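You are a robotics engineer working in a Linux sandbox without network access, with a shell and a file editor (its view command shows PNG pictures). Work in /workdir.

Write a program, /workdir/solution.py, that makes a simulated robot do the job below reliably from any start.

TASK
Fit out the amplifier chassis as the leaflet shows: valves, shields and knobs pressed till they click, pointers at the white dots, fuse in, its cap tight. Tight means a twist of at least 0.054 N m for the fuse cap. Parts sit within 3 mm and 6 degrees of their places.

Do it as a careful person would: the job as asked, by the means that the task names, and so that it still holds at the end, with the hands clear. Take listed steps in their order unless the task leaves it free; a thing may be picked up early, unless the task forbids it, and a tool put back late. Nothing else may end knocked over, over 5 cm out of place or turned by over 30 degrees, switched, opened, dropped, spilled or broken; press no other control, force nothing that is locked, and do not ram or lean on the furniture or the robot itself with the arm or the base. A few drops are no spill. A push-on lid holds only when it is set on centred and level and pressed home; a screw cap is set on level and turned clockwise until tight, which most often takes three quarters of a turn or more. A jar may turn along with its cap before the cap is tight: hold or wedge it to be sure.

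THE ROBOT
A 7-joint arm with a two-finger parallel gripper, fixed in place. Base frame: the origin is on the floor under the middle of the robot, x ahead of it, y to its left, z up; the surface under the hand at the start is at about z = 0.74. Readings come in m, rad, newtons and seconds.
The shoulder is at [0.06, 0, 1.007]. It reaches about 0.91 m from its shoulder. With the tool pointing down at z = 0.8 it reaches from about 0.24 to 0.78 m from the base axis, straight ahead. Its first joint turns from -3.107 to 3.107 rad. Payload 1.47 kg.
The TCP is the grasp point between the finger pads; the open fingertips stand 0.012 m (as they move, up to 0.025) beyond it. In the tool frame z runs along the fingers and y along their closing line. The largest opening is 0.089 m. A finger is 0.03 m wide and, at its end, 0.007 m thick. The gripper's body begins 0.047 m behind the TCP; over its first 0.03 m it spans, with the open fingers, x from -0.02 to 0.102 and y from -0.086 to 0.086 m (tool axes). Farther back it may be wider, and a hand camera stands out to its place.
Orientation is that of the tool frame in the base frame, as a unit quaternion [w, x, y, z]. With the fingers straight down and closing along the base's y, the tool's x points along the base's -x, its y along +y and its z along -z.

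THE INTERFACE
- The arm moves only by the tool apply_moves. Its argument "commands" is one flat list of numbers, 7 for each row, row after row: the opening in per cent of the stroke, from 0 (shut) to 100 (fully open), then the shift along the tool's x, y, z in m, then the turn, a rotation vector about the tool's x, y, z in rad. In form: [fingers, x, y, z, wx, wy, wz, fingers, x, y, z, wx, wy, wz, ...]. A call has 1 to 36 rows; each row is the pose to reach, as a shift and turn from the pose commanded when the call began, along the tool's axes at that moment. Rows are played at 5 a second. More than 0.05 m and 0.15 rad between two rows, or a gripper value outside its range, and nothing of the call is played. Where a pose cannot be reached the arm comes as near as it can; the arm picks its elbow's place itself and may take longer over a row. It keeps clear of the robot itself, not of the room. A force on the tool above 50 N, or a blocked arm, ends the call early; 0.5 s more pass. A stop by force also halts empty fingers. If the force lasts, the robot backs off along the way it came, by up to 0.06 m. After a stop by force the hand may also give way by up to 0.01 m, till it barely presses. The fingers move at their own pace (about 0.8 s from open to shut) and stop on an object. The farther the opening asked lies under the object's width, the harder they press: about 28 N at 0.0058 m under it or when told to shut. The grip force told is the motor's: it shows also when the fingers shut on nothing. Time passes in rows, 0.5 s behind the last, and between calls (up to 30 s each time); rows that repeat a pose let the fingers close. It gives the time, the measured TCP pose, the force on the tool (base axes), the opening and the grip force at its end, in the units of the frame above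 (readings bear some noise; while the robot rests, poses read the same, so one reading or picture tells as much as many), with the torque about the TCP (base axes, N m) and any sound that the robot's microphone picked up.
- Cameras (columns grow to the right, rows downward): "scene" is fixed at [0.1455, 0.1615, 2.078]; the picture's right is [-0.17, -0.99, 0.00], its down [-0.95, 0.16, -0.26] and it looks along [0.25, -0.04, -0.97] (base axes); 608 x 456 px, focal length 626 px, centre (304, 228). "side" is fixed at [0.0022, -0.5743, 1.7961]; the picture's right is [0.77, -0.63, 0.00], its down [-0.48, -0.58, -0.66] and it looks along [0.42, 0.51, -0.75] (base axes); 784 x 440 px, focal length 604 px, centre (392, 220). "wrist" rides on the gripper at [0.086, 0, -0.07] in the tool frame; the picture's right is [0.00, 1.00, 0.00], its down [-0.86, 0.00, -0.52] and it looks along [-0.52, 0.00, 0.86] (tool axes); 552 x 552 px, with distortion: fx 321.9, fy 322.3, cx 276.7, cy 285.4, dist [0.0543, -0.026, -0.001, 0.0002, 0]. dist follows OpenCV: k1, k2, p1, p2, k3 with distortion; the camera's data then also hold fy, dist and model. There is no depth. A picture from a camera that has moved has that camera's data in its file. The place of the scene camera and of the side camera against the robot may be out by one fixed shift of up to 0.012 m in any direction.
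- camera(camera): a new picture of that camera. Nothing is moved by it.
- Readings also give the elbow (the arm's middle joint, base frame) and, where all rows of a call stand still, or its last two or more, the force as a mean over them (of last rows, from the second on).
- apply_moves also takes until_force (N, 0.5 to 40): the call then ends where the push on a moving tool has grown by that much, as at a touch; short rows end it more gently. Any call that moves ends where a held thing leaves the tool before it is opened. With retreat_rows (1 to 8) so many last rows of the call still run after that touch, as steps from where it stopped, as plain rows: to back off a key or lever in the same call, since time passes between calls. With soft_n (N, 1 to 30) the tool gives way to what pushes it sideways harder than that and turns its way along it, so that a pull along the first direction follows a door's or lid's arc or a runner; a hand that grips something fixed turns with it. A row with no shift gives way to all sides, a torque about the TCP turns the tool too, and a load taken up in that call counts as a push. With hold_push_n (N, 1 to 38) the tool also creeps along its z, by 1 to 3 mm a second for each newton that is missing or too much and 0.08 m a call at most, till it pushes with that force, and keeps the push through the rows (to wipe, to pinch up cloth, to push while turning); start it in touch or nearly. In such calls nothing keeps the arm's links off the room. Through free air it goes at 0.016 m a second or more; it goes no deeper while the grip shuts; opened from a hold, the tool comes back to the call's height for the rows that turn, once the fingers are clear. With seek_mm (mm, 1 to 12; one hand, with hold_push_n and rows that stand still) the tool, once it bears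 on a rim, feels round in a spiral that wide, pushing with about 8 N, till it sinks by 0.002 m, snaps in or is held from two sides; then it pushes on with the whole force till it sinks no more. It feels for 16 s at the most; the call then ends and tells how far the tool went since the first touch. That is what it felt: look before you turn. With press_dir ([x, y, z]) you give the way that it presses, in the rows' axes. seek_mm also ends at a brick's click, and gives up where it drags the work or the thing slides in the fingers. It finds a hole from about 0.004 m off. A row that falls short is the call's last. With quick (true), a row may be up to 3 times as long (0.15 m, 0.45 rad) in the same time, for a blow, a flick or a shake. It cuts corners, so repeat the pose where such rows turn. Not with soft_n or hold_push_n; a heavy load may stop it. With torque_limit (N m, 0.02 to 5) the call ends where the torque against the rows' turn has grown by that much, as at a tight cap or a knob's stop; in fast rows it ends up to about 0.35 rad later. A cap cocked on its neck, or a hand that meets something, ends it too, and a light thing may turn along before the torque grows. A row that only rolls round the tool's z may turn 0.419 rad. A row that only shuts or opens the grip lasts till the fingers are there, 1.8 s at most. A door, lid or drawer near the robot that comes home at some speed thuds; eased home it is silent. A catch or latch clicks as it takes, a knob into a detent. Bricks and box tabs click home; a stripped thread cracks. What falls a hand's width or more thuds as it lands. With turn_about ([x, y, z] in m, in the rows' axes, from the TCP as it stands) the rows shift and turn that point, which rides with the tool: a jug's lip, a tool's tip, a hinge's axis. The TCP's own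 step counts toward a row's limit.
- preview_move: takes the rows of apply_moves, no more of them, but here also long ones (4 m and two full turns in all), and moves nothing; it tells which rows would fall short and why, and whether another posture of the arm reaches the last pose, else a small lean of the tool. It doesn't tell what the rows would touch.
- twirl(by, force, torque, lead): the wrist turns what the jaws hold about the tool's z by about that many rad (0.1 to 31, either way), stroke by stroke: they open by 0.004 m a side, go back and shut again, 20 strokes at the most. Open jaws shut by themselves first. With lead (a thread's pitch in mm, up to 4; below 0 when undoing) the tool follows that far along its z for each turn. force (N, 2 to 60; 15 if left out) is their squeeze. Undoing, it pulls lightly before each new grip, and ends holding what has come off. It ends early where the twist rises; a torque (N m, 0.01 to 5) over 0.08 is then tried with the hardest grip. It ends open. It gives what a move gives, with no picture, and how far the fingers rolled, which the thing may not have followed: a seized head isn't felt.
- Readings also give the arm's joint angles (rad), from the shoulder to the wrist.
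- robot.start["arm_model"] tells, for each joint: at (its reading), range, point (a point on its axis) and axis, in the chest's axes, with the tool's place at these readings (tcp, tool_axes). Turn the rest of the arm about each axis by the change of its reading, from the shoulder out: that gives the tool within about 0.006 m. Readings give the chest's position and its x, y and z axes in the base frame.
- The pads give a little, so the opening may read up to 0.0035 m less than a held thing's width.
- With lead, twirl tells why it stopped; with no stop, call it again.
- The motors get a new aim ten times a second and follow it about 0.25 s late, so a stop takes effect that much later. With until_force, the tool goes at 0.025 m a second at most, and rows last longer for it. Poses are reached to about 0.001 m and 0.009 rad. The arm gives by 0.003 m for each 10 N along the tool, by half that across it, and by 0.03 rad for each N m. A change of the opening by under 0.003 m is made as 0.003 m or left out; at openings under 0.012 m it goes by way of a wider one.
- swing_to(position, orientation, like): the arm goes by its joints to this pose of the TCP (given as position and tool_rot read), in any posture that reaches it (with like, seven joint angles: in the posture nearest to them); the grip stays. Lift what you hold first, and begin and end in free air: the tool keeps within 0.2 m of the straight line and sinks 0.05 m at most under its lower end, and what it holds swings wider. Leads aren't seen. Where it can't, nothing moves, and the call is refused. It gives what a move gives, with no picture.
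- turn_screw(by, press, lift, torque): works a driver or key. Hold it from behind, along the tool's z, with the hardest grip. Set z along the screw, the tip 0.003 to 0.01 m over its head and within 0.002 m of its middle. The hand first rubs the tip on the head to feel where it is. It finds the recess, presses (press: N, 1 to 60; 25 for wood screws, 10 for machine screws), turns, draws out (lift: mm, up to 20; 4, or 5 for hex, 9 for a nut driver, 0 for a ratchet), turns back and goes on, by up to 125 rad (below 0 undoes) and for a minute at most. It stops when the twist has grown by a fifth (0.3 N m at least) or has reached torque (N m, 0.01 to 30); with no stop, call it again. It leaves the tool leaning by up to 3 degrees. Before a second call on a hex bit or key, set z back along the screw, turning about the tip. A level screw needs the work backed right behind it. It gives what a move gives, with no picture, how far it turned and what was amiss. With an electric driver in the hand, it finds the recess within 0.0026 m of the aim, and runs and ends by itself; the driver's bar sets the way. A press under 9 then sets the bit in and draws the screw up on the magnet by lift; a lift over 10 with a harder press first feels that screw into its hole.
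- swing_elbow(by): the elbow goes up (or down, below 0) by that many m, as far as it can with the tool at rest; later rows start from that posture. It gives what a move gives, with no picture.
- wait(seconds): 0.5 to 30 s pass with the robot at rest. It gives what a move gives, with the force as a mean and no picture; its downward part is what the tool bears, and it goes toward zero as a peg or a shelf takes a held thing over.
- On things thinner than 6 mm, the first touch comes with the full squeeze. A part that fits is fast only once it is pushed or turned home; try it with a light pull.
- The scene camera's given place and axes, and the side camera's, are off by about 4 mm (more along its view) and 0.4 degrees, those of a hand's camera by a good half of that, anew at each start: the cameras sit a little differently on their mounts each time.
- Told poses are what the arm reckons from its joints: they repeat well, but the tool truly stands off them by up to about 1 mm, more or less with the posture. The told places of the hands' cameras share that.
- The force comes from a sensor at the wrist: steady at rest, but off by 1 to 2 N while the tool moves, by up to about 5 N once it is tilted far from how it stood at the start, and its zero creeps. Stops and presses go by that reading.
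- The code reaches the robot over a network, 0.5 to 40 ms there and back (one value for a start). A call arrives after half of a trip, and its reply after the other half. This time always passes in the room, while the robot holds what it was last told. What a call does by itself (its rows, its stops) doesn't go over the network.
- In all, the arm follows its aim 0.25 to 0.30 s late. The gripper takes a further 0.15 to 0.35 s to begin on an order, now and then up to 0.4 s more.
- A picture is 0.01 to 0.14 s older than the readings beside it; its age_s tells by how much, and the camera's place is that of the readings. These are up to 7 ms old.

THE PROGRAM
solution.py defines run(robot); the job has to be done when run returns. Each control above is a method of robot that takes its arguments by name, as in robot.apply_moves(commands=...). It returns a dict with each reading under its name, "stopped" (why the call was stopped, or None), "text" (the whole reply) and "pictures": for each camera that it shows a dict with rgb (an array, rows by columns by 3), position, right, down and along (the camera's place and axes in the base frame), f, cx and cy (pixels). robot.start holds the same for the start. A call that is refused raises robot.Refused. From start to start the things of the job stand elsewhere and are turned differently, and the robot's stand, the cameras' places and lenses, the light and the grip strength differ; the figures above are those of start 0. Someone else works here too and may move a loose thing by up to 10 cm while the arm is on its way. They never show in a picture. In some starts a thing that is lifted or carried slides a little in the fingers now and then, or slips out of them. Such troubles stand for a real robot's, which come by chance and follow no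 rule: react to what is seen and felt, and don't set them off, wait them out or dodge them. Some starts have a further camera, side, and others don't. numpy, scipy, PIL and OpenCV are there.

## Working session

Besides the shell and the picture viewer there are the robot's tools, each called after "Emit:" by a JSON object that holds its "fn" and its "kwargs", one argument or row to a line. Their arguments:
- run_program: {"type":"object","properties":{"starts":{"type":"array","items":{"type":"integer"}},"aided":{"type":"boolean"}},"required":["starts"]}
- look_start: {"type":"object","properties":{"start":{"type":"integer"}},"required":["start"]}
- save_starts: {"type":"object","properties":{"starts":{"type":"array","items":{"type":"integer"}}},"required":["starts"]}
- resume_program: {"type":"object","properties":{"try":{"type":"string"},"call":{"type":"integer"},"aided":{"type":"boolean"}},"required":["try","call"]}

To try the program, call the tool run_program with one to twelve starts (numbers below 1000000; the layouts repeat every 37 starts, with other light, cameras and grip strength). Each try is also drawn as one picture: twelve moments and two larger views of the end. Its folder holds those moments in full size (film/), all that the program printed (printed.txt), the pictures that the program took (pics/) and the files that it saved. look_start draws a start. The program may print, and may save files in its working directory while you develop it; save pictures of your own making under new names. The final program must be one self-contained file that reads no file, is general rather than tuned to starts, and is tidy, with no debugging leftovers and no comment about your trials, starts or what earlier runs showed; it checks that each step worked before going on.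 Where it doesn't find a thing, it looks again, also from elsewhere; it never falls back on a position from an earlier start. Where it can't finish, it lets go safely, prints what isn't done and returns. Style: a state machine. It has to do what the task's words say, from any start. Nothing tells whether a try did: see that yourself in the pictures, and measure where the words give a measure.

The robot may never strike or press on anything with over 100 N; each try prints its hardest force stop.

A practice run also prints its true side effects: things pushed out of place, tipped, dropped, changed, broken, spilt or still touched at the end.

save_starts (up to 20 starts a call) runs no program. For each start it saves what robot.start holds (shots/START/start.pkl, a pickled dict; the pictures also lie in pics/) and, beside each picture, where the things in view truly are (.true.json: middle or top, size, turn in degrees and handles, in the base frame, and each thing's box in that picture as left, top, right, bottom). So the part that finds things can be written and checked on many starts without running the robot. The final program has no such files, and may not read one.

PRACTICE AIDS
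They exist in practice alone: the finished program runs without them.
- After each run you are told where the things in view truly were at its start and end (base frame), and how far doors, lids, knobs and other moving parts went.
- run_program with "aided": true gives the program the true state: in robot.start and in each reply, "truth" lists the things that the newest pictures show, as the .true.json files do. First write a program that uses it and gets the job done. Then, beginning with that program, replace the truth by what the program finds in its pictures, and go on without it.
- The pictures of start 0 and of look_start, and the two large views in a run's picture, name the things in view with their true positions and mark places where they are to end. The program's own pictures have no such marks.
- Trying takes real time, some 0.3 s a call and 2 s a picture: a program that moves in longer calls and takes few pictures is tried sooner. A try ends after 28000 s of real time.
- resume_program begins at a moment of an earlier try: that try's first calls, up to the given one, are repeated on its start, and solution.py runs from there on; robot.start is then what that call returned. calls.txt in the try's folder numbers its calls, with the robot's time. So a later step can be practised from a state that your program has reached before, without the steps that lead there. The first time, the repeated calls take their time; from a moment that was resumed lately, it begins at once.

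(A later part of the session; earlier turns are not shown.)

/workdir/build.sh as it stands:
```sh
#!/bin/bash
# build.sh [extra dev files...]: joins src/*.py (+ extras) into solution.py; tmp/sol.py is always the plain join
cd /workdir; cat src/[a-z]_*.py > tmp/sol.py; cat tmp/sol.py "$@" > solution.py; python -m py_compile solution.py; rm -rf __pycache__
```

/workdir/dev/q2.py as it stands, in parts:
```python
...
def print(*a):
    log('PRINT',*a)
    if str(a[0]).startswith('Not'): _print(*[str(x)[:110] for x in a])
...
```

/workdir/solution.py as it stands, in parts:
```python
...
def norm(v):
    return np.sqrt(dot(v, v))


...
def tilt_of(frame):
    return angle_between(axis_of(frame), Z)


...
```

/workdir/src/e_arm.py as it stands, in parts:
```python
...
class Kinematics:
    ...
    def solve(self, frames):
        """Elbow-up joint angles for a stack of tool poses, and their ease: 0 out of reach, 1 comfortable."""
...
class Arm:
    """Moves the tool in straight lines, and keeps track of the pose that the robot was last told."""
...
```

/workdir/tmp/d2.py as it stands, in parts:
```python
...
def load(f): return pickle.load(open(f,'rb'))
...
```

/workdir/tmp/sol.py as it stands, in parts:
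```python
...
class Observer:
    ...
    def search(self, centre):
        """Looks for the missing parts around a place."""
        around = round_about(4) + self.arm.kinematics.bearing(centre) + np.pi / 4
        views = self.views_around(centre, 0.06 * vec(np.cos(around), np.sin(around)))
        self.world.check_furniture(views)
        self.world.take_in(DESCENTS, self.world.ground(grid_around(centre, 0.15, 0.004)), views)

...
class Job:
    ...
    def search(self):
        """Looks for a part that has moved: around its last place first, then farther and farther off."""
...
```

Emit:
{"fn": "run_program", "kwargs": {
  "starts": [249,250,251,252,253,254,255]
}}

```text
start 249: the program ran to its end; ended at 1235 s after 659 calls; force stops 2, the hardest at 50 N; side effects: none; picture: runs/035_start249/film.png
truly, at the start (base frame, m): amplifier chassis middle [0.289, 0.512, 0.796], turned 48.0 degrees; amplifier fuse middle [0.466, 0.259, 0.761], turned -43.0 degrees; small valve middle [0.222, 0.741, 0.751], turned 141.0 degrees; small valve middle [0.124, 0.676, 0.784], turned -42.0 degrees; small valve middle [0.132, 0.58, 0.784], turned -42.0 degrees; valve shield middle [0.553, 0.352, 0.787], turned -43.0 degrees; valve shield middle [0.604, 0.304, 0.787], turned -43.0 degrees; black output valve middle [0.168, 0.724, 0.795], turned -42.0 degrees; black output valve middle [-0.01, 0.652, 0.756], turned 172.0 degrees; brown rectifier valve middle [0.176, 0.629, 0.792], turned -42.0 degrees; red knob middle [0.559, 0.256, 0.766], turned 7.0 degrees; cream knob middle [0.474, 0.368, 0.751], turned 129.0 degrees; fuse cap middle [0.517, 0.211, 0.767], turned -43.0 degrees; fittings block middle [0.534, 0.28, 0.748], turned -43.0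 degrees
truly, at the end (base frame, m): amplifier chassis middle [0.289, 0.512, 0.796], turned 48.0 degrees; small valve middle [0.293, 0.508, 0.825], turned 78.0 degrees; small valve middle [0.252, 0.463, 0.825], turned 77.0 degrees; small valve middle [0.211, 0.418, 0.825], turned 98.0 degrees; valve shield middle [0.211, 0.418, 0.827], turned 155.0 degrees; valve shield middle [0.252, 0.463, 0.827], turned 15.0 degrees; black output valve middle [0.333, 0.557, 0.842], turned 28.0 degrees; black output valve middle [0.375, 0.604, 0.842], turned -50.0 degrees; brown rectifier valve middle [0.245, 0.553, 0.839], turned 128.0 degrees; red knob middle [0.254, 0.379, 0.807], turned 46.0 degrees; cream knob middle [0.295, 0.424, 0.807], turned 47.0 degrees; fuse cap middle [0.421, 0.562, 0.81], turned 0.0 degrees; fittings block middle [0.534, 0.28, 0.748], turned -43.0 degrees; valve block middle [0.15, 0.652, 0.751], turned -42.0 degrees
Done: the small valve at V1.
Done: the small valve at V2.
Done: the small valve at V3.
Done: the shield at V1.
Done: the shield at V2.
Done: the brown valve at V6.
Done: the black valve at V4.
pick: stopped in row 4: the arm was blocked (arm near the robot's body); the commanded pose is now the measured one
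Done: the black valve at V5.
align: the pointer of the red knob was not seen
Done: the red knob at VOLUME.
Done: the cream knob at TONE.
Done: the fuse at FUSE.
Done: the fuse cap at FUSE.

start 250: the program ran to its end; ended at 1152 s after 617 calls; force stops 0; side effects: none; picture: runs/035_start250/film.png
truly, at the start (base frame, m): amplifier chassis middle [0.289, 0.485, 0.796], turned -37.0 degrees; amplifier fuse middle [0.401, 0.267, 0.761], turned -48.0 degrees; small valve middle [0.172, 0.728, 0.751], turned 119.0 degrees; small valve middle [0.039, 0.689, 0.784], turned -45.0 degrees; small valve middle [0.082, 0.555, 0.75], turned -60.0 degrees; valve shield middle [0.495, 0.353, 0.787], turned -48.0 degrees; valve shield middle [0.542, 0.301, 0.787], turned -48.0 degrees; black output valve middle [0.085, 0.735, 0.795], turned -45.0 degrees; black output valve middle [-0.007, 0.643, 0.795], turned -45.0 degrees; brown rectifier valve middle [0.088, 0.64, 0.792], turned -45.0 degrees; red knob middle [0.494, 0.258, 0.766], turned 2.0 degrees; cream knob middle [0.447, 0.309, 0.766], turned -118.0 degrees; fuse cap middle [0.487, 0.126, 0.751], turned 179.0 degrees; valve block middle [0.063, 0.665, 0.751], turned -45.0 degrees
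truly, at the end (base frame, m): amplifier chassis middle [0.289, 0.485, 0.796], turned -37.0 degrees; small valve middle [0.286, 0.48, 0.825], turned -72.0 degrees; small valve middle [0.189, 0.554, 0.825], turned -87.0 degrees; small valve middle [0.237, 0.517, 0.825], turned 21.0 degrees; valve shield middle [0.189, 0.554, 0.827], turned 115.0 degrees; valve shield middle [0.237, 0.517, 0.827], turned -165.0 degrees; black output valve middle [0.388, 0.406, 0.842], turned -128.0 degrees; black output valve middle [0.338, 0.445, 0.842], turned -38.0 degrees; brown rectifier valve middle [0.326, 0.533, 0.839], turned -38.0 degrees; red knob middle [0.153, 0.508, 0.807], turned -37.0 degrees; cream knob middle [0.202, 0.471, 0.807], turned -38.0 degrees; fuse cap middle [0.35, 0.357, 0.81], turned 175.0 degrees; fittings block middle [0.47, 0.283, 0.748], turned -48.0 degrees; amplifier leaflet middle [0.502, 0.639, 0.873], turned -45.0 degrees
Done: the small valve at V1.
Done: the small valve at V2.
Done: the small valve at V3.
Done: the shield at V1.
Done: the shield at V2.
Done: the brown valve at V6.
Done: the black valve at V4.
Done: the black valve at V5.
Done: the red knob at VOLUME.
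Done: the cream knob at TONE.
Done: the fuse at FUSE.
Done: the fuse cap at FUSE.

start 251: the program ran to its end; ended at 1282 s after 687 calls; force stops 1, the hardest at 50 N; side effects: none; picture: runs/035_start251/film.png
truly, at the start (base frame, m): amplifier chassis middle [0.287, 0.443, 0.796], turned 48.0 degrees; amplifier fuse middle [0.444, 0.205, 0.761], turned -47.0 degrees; small valve middle [0.219, 0.71, 0.75], turned 10.0 degrees; small valve middle [0.074, 0.654, 0.784], turned -45.0 degrees; small valve middle [0.14, 0.546, 0.751], turned -155.0 degrees; valve shield middle [0.528, 0.327, 0.77], turned 133.0 degrees; valve shield middle [0.585, 0.24, 0.787], turned -47.0 degrees; black output valve middle [0.12, 0.7, 0.795], turned -45.0 degrees; black output valve middle [0.028, 0.608, 0.795], turned -45.0 degrees; brown rectifier valve middle [0.124, 0.605, 0.792], turned -45.0 degrees; red knob middle [0.537, 0.196, 0.766], turned 3.0 degrees; cream knob middle [0.489, 0.248, 0.766], turned -117.0 degrees; fuse cap middle [0.47, 0.133, 0.767], turned 6.0 degrees; fittings block middle [0.513, 0.222, 0.748], turned -47.0 degrees; valve block middle [0.099, 0.629, 0.751], turned -45.0 degrees; amplifier leaflet middle [0.51, 0.664, 0.873], turned -50.0 degrees
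truly, at the end (base frame, m): amplifier chassis middle [0.287, 0.443, 0.796], turned 48.0 degrees; small valve middle [0.291, 0.439, 0.825], turned 103.0 degrees; small valve middle [0.21, 0.347, 0.825], turned 78.0 degrees; small valve middle [0.251, 0.393, 0.825], turned 174.0 degrees; valve shield middle [0.251, 0.393, 0.827], turned -132.0 degrees; valve shield middle [0.21, 0.347, 0.827], turned 21.0 degrees; black output valve middle [0.372, 0.535, 0.842], turned 68.0 degrees; black output valve middle [0.33, 0.488, 0.842], turned 118.0 degrees; brown rectifier valve middle [0.242, 0.482, 0.839], turned 118.0 degrees; red knob middle [0.254, 0.309, 0.807], turned 48.0 degrees; cream knob middle [0.294, 0.355, 0.807], turned 48.0 degrees; fuse cap middle [0.418, 0.494, 0.81], turned 67.0 degrees; fittings block middle [0.513, 0.222, 0.748], turned -47.0 degrees; amplifier leaflet middle [0.51, 0.664, 0.873], turned -50.0 degrees
Done: the small valve at V1.
The small valve is not where it was; looking for it.
Done: the small valve at V2.
pick: the small valve is not where it was seen
The small valve is not where it was; looking for it.
Done: the small valve at V3.
Done: the shield at V1.
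Done: the shield at V2.
Done: the brown valve at V6.
Done: the black valve at V4.
Done: the black valve at V5.
Done: the red knob at VOLUME.
Done: the cream knob at TONE.
Done: the fuse at FUSE.
Done: the fuse cap at FUSE.

start 252: the program ran to its end; ended at 1154 s after 638 calls; force stops 1, the hardest at 50 N; side effects: none; picture: runs/035_start252/film.png
truly, at the start (base frame, m): amplifier chassis middle [0.225, 0.496, 0.796], turned 43.0 degrees; amplifier fuse middle [0.402, 0.267, 0.761], turned -45.0 degrees; small valve middle [0.218, 0.739, 0.751], turned -141.0 degrees; small valve middle [0.05, 0.679, 0.784], turned -44.0 degrees; small valve middle [0.054, 0.584, 0.784], turned -44.0 degrees; valve shield middle [0.466, 0.51, 0.754], turned 89.0 degrees; valve shield middle [0.542, 0.307, 0.787], turned -45.0 degrees; black output valve middle [0.095, 0.726, 0.795], turned -44.0 degrees; black output valve middle [-0.028, 0.524, 0.756], turned -62.0 degrees; brown rectifier valve middle [0.1, 0.63, 0.792], turned -44.0 degrees; red knob middle [0.495, 0.261, 0.766], turned 5.0 degrees; cream knob middle [0.438, 0.372, 0.75], turned 11.0 degrees; fuse cap middle [0.431, 0.188, 0.767], turned -60.0 degrees; fittings block middle [0.471, 0.286, 0.748], turned -45.0 degrees
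truly, at the end (base frame, m): amplifier chassis middle [0.225, 0.496, 0.796], turned 43.0 degrees; small valve middle [0.229, 0.491, 0.825], turned 36.0 degrees; small valve middle [0.185, 0.45, 0.825], turned 92.0 degrees; small valve middle [0.14, 0.409, 0.825], turned 103.0 degrees; valve shield middle [0.185, 0.45, 0.827], turned 162.0 degrees; valve shield middle [0.14, 0.409, 0.827], turned 168.0 degrees; black output valve middle [0.273, 0.537, 0.842], turned 33.0 degrees; black output valve middle [0.319, 0.579, 0.842], turned -64.0 degrees; brown rectifier valve middle [0.185, 0.54, 0.839], turned 133.0 degrees; red knob middle [0.179, 0.366, 0.807], turned 42.0 degrees; cream knob middle [0.224, 0.408, 0.807], turned 44.0 degrees; fuse cap middle [0.361, 0.535, 0.81], turned 28.0 degrees; fittings block middle [0.471, 0.286, 0.748], turned -45.0 degrees; amplifier leaflet middle [0.543, 0.62, 0.873], turned -52.0 degrees
Done: the small valve at V1.
Done: the small valve at V2.
Done: the small valve at V3.
Done: the shield at V1.
The shield is not where it was; looking for it.
Done: the shield at V2.
Done: the brown valve at V6.
Done: the black valve at V4.
Done: the black valve at V5.
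Done: the red knob at VOLUME.
Done: the cream knob at TONE.
Done: the fuse at FUSE.
Done: the fuse cap at FUSE.

start 253: the program ran to its end; ended at 1350 s after 718 calls; force stops 1, the hardest at 50 N; side effects: none; picture: runs/035_start253/film.png
truly, at the start (base frame, m): amplifier chassis middle [0.272, 0.484, 0.796], turned -45.0 degrees; amplifier fuse middle [0.384, 0.257, 0.761], turned -45.0 degrees; small valve middle [0.175, 0.652, 0.751], turned -62.0 degrees; small valve middle [0.045, 0.707, 0.784], turned -48.0 degrees; small valve middle [0.08, 0.578, 0.751], turned -147.0 degrees; valve shield middle [0.409, 0.371, 0.754], turned 136.0 degrees; valve shield middle [0.591, 0.341, 0.754], turned 38.0 degrees; black output valve middle [0.093, 0.751, 0.795], turned -48.0 degrees; black output valve middle [-0.004, 0.664, 0.795], turned -48.0 degrees; brown rectifier valve middle [0.091, 0.655, 0.792], turned -48.0 degrees; red knob middle [0.477, 0.251, 0.766], turned 5.0 degrees; cream knob middle [0.428, 0.301, 0.766], turned -115.0 degrees; fuse cap middle [0.401, 0.19, 0.767], turned -92.0 degrees; fittings block middle [0.453, 0.276, 0.748], turned -45.0 degrees; amplifier leaflet middle [0.473, 0.654, 0.873], turned -30.0 degrees
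truly, at the end (base frame, m): amplifier chassis middle [0.272, 0.484, 0.796], turned -45.0 degrees; amplifier fuse middle [0.316, 0.35, 0.801], turned -166.0 degrees; small valve middle [0.268, 0.48, 0.825], turned 18.0 degrees; small valve middle [0.182, 0.566, 0.825], turned -115.0 degrees; small valve middle [0.225, 0.523, 0.825], turned -19.0 degrees; valve shield middle [0.182, 0.566, 0.827], turned -92.0 degrees; valve shield middle [0.225, 0.523, 0.827], turned -17.0 degrees; black output valve middle [0.36, 0.394, 0.842], turned 26.0 degrees; black output valve middle [0.315, 0.438, 0.842], turned -45.0 degrees; brown rectifier valve middle [0.315, 0.527, 0.839], turned -45.0 degrees; red knob middle [0.141, 0.525, 0.807], turned -46.0 degrees; cream knob middle [0.184, 0.482, 0.807], turned -45.0 degrees; fuse cap middle [0.316, 0.35, 0.81], turned 74.0 degrees; fittings block middle [0.453, 0.276, 0.748], turned -45.0 degrees; amplifier leaflet middle [0.473, 0.654, 0.873], turned -30.0 degrees
Done: the small valve at V1.
Done: the small valve at V2.
Done: the small valve at V3.
The shield is not where it was; looking for it.
Done: the shield at V1.
Done: the shield at V2.
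Done: the brown valve at V6.
Done: the black valve at V4.
Done: the black valve at V5.
Done: the red knob at VOLUME.
Done: the cream knob at TONE.
Done: the fuse at FUSE.
Done: the fuse cap at FUSE.

start 254: the program ran to its end; ended at 1114 s after 610 calls; force stops 1, the hardest at 50 N; side effects: none; picture: runs/035_start254/film.png
truly, at the start (base frame, m): amplifier chassis middle [0.445, -0.05, 0.796], turned -59.0 degrees; amplifier fuse middle [0.4, -0.289, 0.761], turned -89.0 degrees; small valve middle [0.524, 0.19, 0.784], turned -90.0 degrees; small valve middle [0.458, 0.26, 0.784], turned -90.0 degrees; small valve middle [0.394, 0.189, 0.784], turned -90.0 degrees; valve shield middle [0.527, -0.287, 0.787], turned -89.0 degrees; valve shield middle [0.528, -0.357, 0.787], turned -89.0 degrees; black output valve middle [0.523, 0.26, 0.795], turned -90.0 degrees; black output valve middle [0.332, 0.26, 0.755], turned -176.0 degrees; brown rectifier valve middle [0.459, 0.19, 0.792], turned -90.0 degrees; red knob middle [0.463, -0.358, 0.766], turned -39.0 degrees; cream knob middle [0.462, -0.288, 0.766], turned -159.0 degrees; fuse cap middle [0.341, -0.353, 0.751], turned 85.0 degrees; fittings block middle [0.463, -0.323, 0.748], turned -89.0 degrees
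truly, at the end (base frame, m): amplifier chassis middle [0.445, -0.05, 0.796], turned -59.0 degrees; small valve middle [0.44, -0.053, 0.825], turned -90.0 degrees; small valve middle [0.408, -0.001, 0.826], turned -109.0 degrees; small valve middle [0.378, 0.052, 0.825], turned -90.0 degrees; valve shield middle [0.378, 0.052, 0.827], turned 71.0 degrees; valve shield middle [0.409, -0.001, 0.827], turned -170.0 degrees; black output valve middle [0.475, -0.105, 0.842], turned 41.0 degrees; black output valve middle [0.507, -0.159, 0.842], turned 135.0 degrees; brown rectifier valve middle [0.496, -0.02, 0.839], turned -59.0 degrees; red knob middle [0.328, 0.022, 0.807], turned -60.0 degrees; cream knob middle [0.359, -0.03, 0.807], turned -60.0 degrees; fuse cap middle [0.454, -0.191, 0.81], turned -2.0 degrees; fittings block middle [0.463, -0.323, 0.748], turned -89.0 degrees; amplifier leaflet middle [0.805, -0.127, 0.873], turned -81.0 degrees
Done: the small valve at V1.
Done: the small valve at V2.
Done: the small valve at V3.
Done: the shield at V1.
Done: the shield at V2.
Done: the brown valve at V6.
Done: the black valve at V4.
Done: the black valve at V5.
Done: the red knob at VOLUME.
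Done: the cream knob at TONE.
Done: the fuse at FUSE.
Done: the fuse cap at FUSE.

start 255: the program ran to its end; ended at 1139 s after 615 calls; force stops 1, the hardest at 50 N; side effects: none; picture: runs/035_start255/film.png
truly, at the start (base frame, m): amplifier chassis middle [0.252, 0.48, 0.796], turned 55.0 degrees; amplifier fuse middle [0.375, 0.253, 0.761], turned -49.0 degrees; small valve middle [0.126, 0.698, 0.784], turned -40.0 degrees; small valve middle [0.031, 0.693, 0.784], turned -40.0 degrees; small valve middle [0.043, 0.598, 0.784], turned -40.0 degrees; valve shield middle [0.436, 0.381, 0.763], turned 137.0 degrees; valve shield middle [0.517, 0.284, 0.787], turned -49.0 degrees; black output valve middle [0.073, 0.743, 0.795], turned -40.0 degrees; black output valve middle [-0.026, 0.58, 0.756], turned 86.0 degrees; brown rectifier valve middle [0.084, 0.648, 0.792], turned -40.0 degrees; red knob middle [0.468, 0.241, 0.766], turned 1.0 degrees; cream knob middle [0.422, 0.294, 0.766], turned -119.0 degrees; fuse cap middle [0.434, 0.111, 0.751], turned -22.0 degrees; valve block middle [0.058, 0.671, 0.751], turned -40.0 degrees; amplifier leaflet middle [0.544, 0.669, 0.873], turned -50.0 degrees; fittings block middle [0.445, 0.267, 0.748], turned -49.0 degrees
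truly, at the end (base frame, m): amplifier chassis middle [0.252, 0.48, 0.796], turned 55.0 degrees; amplifier fuse middle [0.377, 0.546, 0.801], turned 56.0 degrees; small valve middle [0.257, 0.476, 0.825], turned -84.0 degrees; small valve middle [0.222, 0.427, 0.825], turned 66.0 degrees; small valve middle [0.187, 0.377, 0.825], turned 95.0 degrees; valve shield middle [0.222, 0.427, 0.827], turned 93.0 degrees; valve shield middle [0.187, 0.377, 0.827], turned -5.0 degrees; black output valve middle [0.29, 0.53, 0.842], turned -145.0 degrees; black output valve middle [0.326, 0.582, 0.842], turned -40.0 degrees; brown rectifier valve middle [0.203, 0.514, 0.839], turned 125.0 degrees; red knob middle [0.234, 0.343, 0.807], turned 54.0 degrees; cream knob middle [0.269, 0.393, 0.807], turned 55.0 degrees; fuse cap middle [0.377, 0.546, 0.81], turned -77.0 degrees; fittings block middle [0.445, 0.267, 0.748], turned -49.0 degrees
Done: the small valve at V1.
Done: the small valve at V2.
Done: the small valve at V3.
Done: the shield at V1.
Done: the shield at V2.
Done: the brown valve at V6.
Done: the black valve at V4.
pick: stopped in row 1: the arm was blocked (arm near the robot's body); the commanded pose is now the measured one
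Done: the black valve at V5.
Done: the red knob at VOLUME.
Done: the cream knob at TONE.
Done: the fuse at FUSE.
Done: the fuse cap at FUSE.
```

```bash
cd /workdir && md5sum solution.py && cd tmp && python - <<'EOF'
import glob,json,numpy as np
for s,P in ((255,(-.026,.58,.756)),(249,(-.01,.652,.756))):
    r=f'../runs/035_start{s}';L=[l.split() for l in open(r+'/calls.txt')]
    cams=[int(l[0]) for l in L if l[3]=='camera'];fs=sorted(glob.glob(r+'/pics/*.json'));fs=fs[len(fs)-len(cams):];hit=[]
    for c,f in zip(cams,fs):
        d=json.load(open(f))
        if c>300 and np.linalg.norm(np.array(d['position'])-P)<.3: hit.append((c,np.round(d['position'],2).tolist()))
    print(s,hit[-5:]);a=hit[-5][0]
    print(' '.join(f'{l[0]}:{l[1]}{l[3][0]}' for l in L[a-1:hit[-1][0]]))
EOF
```

```text
e404403719149925f848f20059724542  solution.py
255 [(348, [-0.12, 0.63, 0.99]), (352, [-0.16, 0.64, 0.84]), (356, [-0.12, 0.63, 1.0]), (358, [0.06, 0.53, 0.99]), (362, [-0.04, 0.55, 0.93])]
348:603.6c 349:605.9a 350:608.0a 351:612.9a 352:612.9c 353:613.8a 354:615.3a 355:617.5a 356:617.5c 357:620.9a 358:620.9c 359:623.3a 360:626.0a 361:630.9a 362:630.9c
249 [(387, [0.06, 0.72, 1.0]), (389, [-0.08, 0.58, 0.99]), (396, [-0.08, 0.58, 0.99]), (398, [0.06, 0.72, 0.99]), (402, [-0.11, 0.56, 0.84])]
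387:674.7c 388:678.1a 389:678.1c 390:680.3a 391:685.2a 392:688.3a 393:689.5a 394:694.1a 395:695.4s 396:695.4c 397:698.9a 398:698.9c 399:701.3a 400:705.5a 401:710.3a 402:710.3c
```

```bash
cd /workdir && cat > dev/diag.py <<'EOF'


def run(robot):
    np.set_printoptions(precision=2,suppress=True,linewidth=200)
    print(robot.start['text'][:900])
    arm=Arm(robot);print('planned',arm.kinematics.solve(arm.tool[None]),'tilt',180-np.degrees(tilt_of(arm.tool)))
EOF
./build.sh dev/diag.py; sed -n '6,58p' src/e_arm.py; sed -n '60,74p' src/f_plan.py
```

```text
class Kinematics:
    """The arm's joints, for telling beforehand what it can reach and how it will give."""

    STIFFNESS = np.array([1500, 1500, 1000, 1000, 1000, 800, 800])

    def __init__(self, start):
        model = start['arm_model']
        chest = pose(start['chest position'], np.transpose(start['chest axes']))
        self.points = transform(chest, np.array(model['point']))
        self.axes = unit(rotate(chest, np.array(model['axis'])))
        self.tool = chest @ pose(model['tcp'], np.transpose(model['tool_axes']))
        self.rest, self.limits, self.shoulder = np.array(model['at']), np.array(model['range']).T, self.points[1]

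    def chain(self, joints):
        """The joints' places and axes, and the tool's pose, for a stack of joint angles."""
        motion, points, axes = np.tile(np.eye(4), (len(joints), 1, 1)), [], []
        for point, axis, angles in zip(self.points, self.axes, (joints - self.rest).T):
            points.append(transform(motion, point))
            axes.append(rotate(motion, axis))
            motion = motion @ pose(point) @ turn(axis, angles) @ pose(-point)
        return np.stack(points, 1), np.stack(axes, 1), motion @ self.tool

    def solve(self, frames):
        """Elbow-up joint angles for a stack of tool poses, and their ease: 0 out of reach, 1 comfortable."""
        joints = np.tile([0, 0.3, 0, 1.6, 0, 1.3, 0], (len(frames), 1))
        joints[:, 0] = self.bearing(place_of(frames) - 0.25 * axis_of(frames))
        for _ in range(14):
            points, axes, tool = self.chain(joints)
            miss = np.hstack([place_of(frames) - place_of(tool), 0.3 * np.cross(axis_of(tool), axis_of(frames))])
            rates = np.concatenate([np.cross(axes, place_of(tool)[:, None] - points), 0.3 * axes], -1)
            rates[:, 2] = 0
            step = np.linalg.solve(rates @ rates.swapaxes(1, 2) + 1e-5 * np.eye(7), rates @ miss[..., None])[..., 0]
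            joints[:, :6] += step[:, :6] / np.maximum(abs(step[:, :6]).max(1, keepdims=True) / 0.4, 1)
            joints[:, 3] = np.clip(joints[:, 3], 0.35, 3.1)
        joints[:, 6] = np.arctan2(dot(axis_of(frames, 0), axis_of(tool, 1)), dot(axis_of(frames, 0), axis_of(tool, 0)))
        room = np.minimum(joints - self.limits[0], self.limits[1] - joints).min(1)
        ease = np.min([ramp(room, 0.05, 0.3), ramp(joints[:, 3], 0.45, 0.8), ramp(abs(joints[:, 4]), 2.0, 1.4),
                       ramp(joints[:, 5], 0.2, 0.45), ramp(abs(joints[:, 6]), 2.75, 2.3),
                       ramp(norm(place_of(frames)[:, :2]), 0.215, 0.3)], 0)
        return joints, ease * (norm(miss) < 0.5 * MM)

    def within_reach(self, frames):
        """The tool poses, leaned outward about the TCP where the arm would otherwise fall short of them."""
        wrist = place_of(frames) - 0.25 * axis_of(frames) - self.shoulder
        excess = norm(wrist[..., :2]) - 0.076 - np.sqrt(np.maximum(0.639 ** 2 - wrist[..., 2] ** 2, 0))
        lean = unit(np.cross(wrist, Z)) * np.clip(excess / 0.25, 0, 0.2)[..., None]
        return nudge(frames, np.concatenate([0 * lean, lean], -1))

    def links(self, joints):
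        """Points along the middle of the wrist and the forearm."""
        points, axes, tool = self.chain(joints)
        return np.stack([place_of(tool) - axis_of(tool) * back for back in (0.18, 0.22, 0.25)]
                        + [points[:, 5] - axes[:, 4] * back for back in (0, 0.07, 0.14, 0.21, 0.28)], 1)
    def __init__(self, kinematics, world):
        self.kinematics, self.world = kinematics, world

    def arm_room(self, joints):
        """The gap between the wrist or forearm and the nearest thing."""
        links = self.kinematics.links(joints)
        distances = [solid.distance(links).min(1) for solid in self.world.solids()]
        return np.min(distances + [np.ones(len(joints))], 0) - LINK_RADIUS

    def ease(self, frames):
        """As Kinematics.solve tells it, but 0 also where the arm would touch something or reach past the table."""
        joints, ease = self.kinematics.solve(frames)
        outline = np.hstack([self.kinematics.links(joints), transform(frames, np.array([0 * Z, place_of(LENS)]))])
        return ease * ramp(self.world.overhang(outline).max(1), -0.01, -0.05) * (self.arm_room(joints) > MARGIN)
```

Emit:
{"fn": "resume_program", "kwargs": {
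  "try": "035_start255",
  "call": 353
}}

```text
start 255: the program ran to its end; ended at 614 s after 0 calls; force stops 1, the hardest at 50 N; side effects: none; picture: runs/036_start255/film.png
truly, at the start (base frame, m): amplifier chassis middle [0.252, 0.48, 0.796], turned 55.0 degrees; amplifier fuse middle [0.375, 0.253, 0.761], turned -49.0 degrees; small valve middle [0.126, 0.698, 0.784], turned -40.0 degrees; small valve middle [0.031, 0.693, 0.784], turned -40.0 degrees; small valve middle [0.043, 0.598, 0.784], turned -40.0 degrees; valve shield middle [0.436, 0.381, 0.763], turned 137.0 degrees; valve shield middle [0.517, 0.284, 0.787], turned -49.0 degrees; black output valve middle [0.073, 0.743, 0.795], turned -40.0 degrees; black output valve middle [-0.026, 0.58, 0.756], turned 86.0 degrees; brown rectifier valve middle [0.084, 0.648, 0.792], turned -40.0 degrees; red knob middle [0.468, 0.241, 0.766], turned 1.0 degrees; cream knob middle [0.422, 0.294, 0.766], turned -119.0 degrees; fuse cap middle [0.434, 0.111, 0.751], turned -22.0 degrees; valve block middle [0.058, 0.671, 0.751], turned -40.0 degrees; amplifier leaflet middle [0.544, 0.669, 0.873], turned -50.0 degrees; fittings block middle [0.445, 0.267, 0.748], turned -49.0 degrees
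truly, at the end (base frame, m): amplifier chassis middle [0.252, 0.48, 0.796], turned 55.0 degrees; amplifier fuse middle [0.375, 0.253, 0.761], turned -49.0 degrees; small valve middle [0.257, 0.477, 0.825], turned -84.0 degrees; small valve middle [0.222, 0.427, 0.825], turned 66.0 degrees; small valve middle [0.187, 0.377, 0.825], turned 95.0 degrees; valve shield middle [0.222, 0.427, 0.827], turned 93.0 degrees; valve shield middle [0.187, 0.377, 0.827], turned -5.0 degrees; black output valve middle [0.29, 0.53, 0.842], turned -145.0 degrees; black output valve middle [-0.026, 0.58, 0.756], turned 86.0 degrees; brown rectifier valve middle [0.203, 0.514, 0.839], turned 125.0 degrees; red knob middle [0.468, 0.241, 0.766], turned 1.0 degrees; cream knob middle [0.422, 0.294, 0.766], turned -119.0 degrees; fuse cap middle [0.434, 0.111, 0.751], turned -22.0 degrees; valve block middle [0.057, 0.671, 0.751], turned -40.0 degrees
clock: 613.8
position: [-0.064, 0.5851, 0.8254]
tool_rot: [0.286, 0.26, 0.922, 0.014]
wrist_force: [0.7, 0.7, 0.7]
torque: [-0.07, 0.15, -0.07]
gripper_width: 0.0384
grip_force: 0.1
joint angles: [1.88, 0.878, 0.127, 1.187, -0.557, 1.48, -0.445]
elbow: [-0.0251, 0.244, 1.1539]
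joints allow a turn about the tool's z of: [0.0, -2.793]
chest position: [0.0001, -0.0, 1.0068]
chest axes: [[1.0, 0.0, 0.0], [0.0, 1.0, 0.0], [0.0, 0.0, 1.0]]
stops so far: 2, the hardest at 50 N
stopped in row 1: the arm was blocked (arm near the robot's body); the commanded pose is now the measured one
planned (array([[ 1.96,  0.87,  0.  ,  1.19, -0.47,  1.45, -0.49]]), array([1.])) tilt 33.28376957004343
```

```bash
cd /workdir && ./build.sh && md5sum solution.py && ls runs/036_start255/film runs/036_start255/pics && cd tmp && rm -f a.png && python -c "
import cv2
im=cv2.imread('../runs/036_start255/film.png');cv2.imwrite('a.png',im[-400:])"
```

```text
e404403719149925f848f20059724542  solution.py
runs/036_start255/film:
00_0s.png
01_34s.png
02_61s.png
03_83s.png
04_134s.png
05_171s.png
06_219s.png
07_275s.png
08_342s.png
09_406s.png
10_505s.png
11_614s.pngls: cannot access 'runs/036_start255/pics': No such file or directory
```

View /workdir/tmp/a.png

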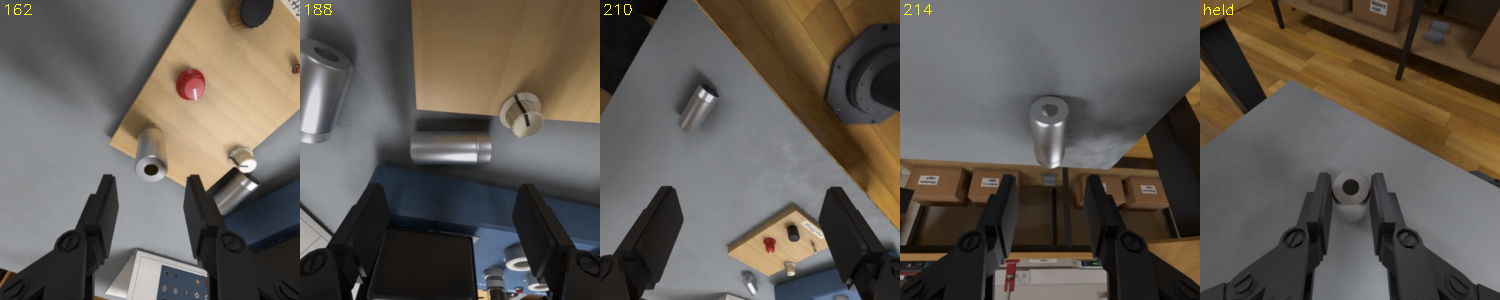

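```bash
cd /workdir/tmp && rm -f a.png; python -c "
import cv2
im=cv2.imread('../runs/036_start255/film.png');cv2.imwrite('a.png',im[-400:])"; cd ..; python - <<'EOF'
import glob,re,numpy as np
Q=[];B=[]
for f in glob.glob('runs/0*_start*/moves.txt'):
    for l in open(f):
        m=re.search(r' q\[([^\]]*)\]',l)
        if m:
            q=[float(x) for x in m.group(1).split()]
            (B if "robot's body" in l or "robot\\'s body" in l else Q).append((f[5:-10],q))
print('blocked',B[:6])
A=np.array([q for _,q in Q if len(q)==7]);print(len(A))
for lo in np.arange(1.6,2.5,.1):
    s=A[(A[:,0]>=lo)&(A[:,0]<lo+.1)]
    if len(s): print(f'q1 {lo:.1f}: n {len(s)} max q2 {s[:,1].max():.2f}')
EOF
```

```text
blocked [('014_start13', [1.88, 1.03, 0.35, 0.58, -0.29, 1.55, 0.32]), ('013_start0', [0.28, -1.36, 0.06, 3.03, 0.06, 1.47, -1.59])]
45999
q1 1.6: n 496 max q2 1.10
q1 1.7: n 241 max q2 1.14
q1 1.8: n 137 max q2 1.11
q1 1.9: n 26 max q2 0.73
q1 2.0: n 14 max q2 0.54
q1 2.1: n 10 max q2 0.42
q1 2.4: n 1 max q2 -0.58
```

View /workdir/tmp/a.png

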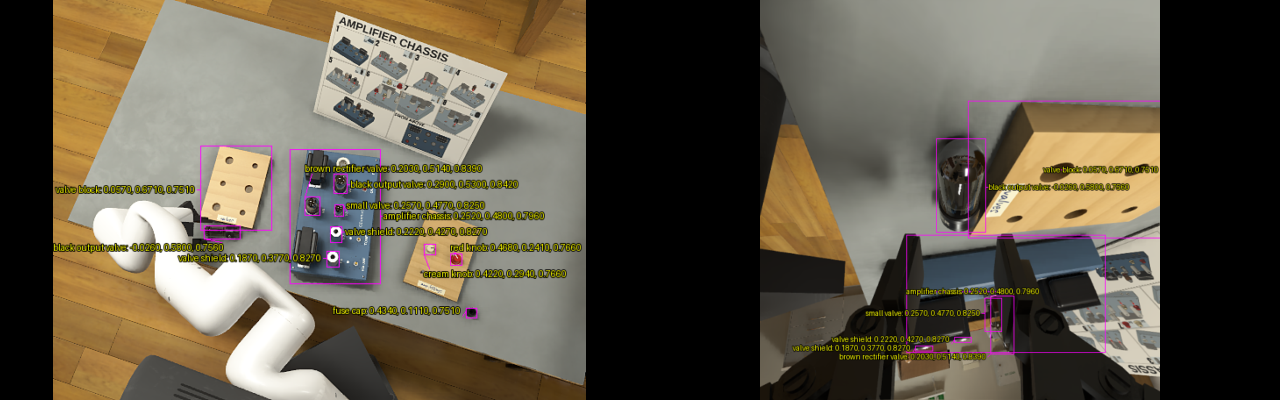

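```bash
cd /workdir && md5sum solution.py dev/sol_035.py && wc -l solution.py && ls runs | tail -5
```

```text
e404403719149925f848f20059724542  solution.py
e404403719149925f848f20059724542  dev/sol_035.py
2013 solution.py
035_start252
035_start253
035_start254
035_start255
036_start255
```

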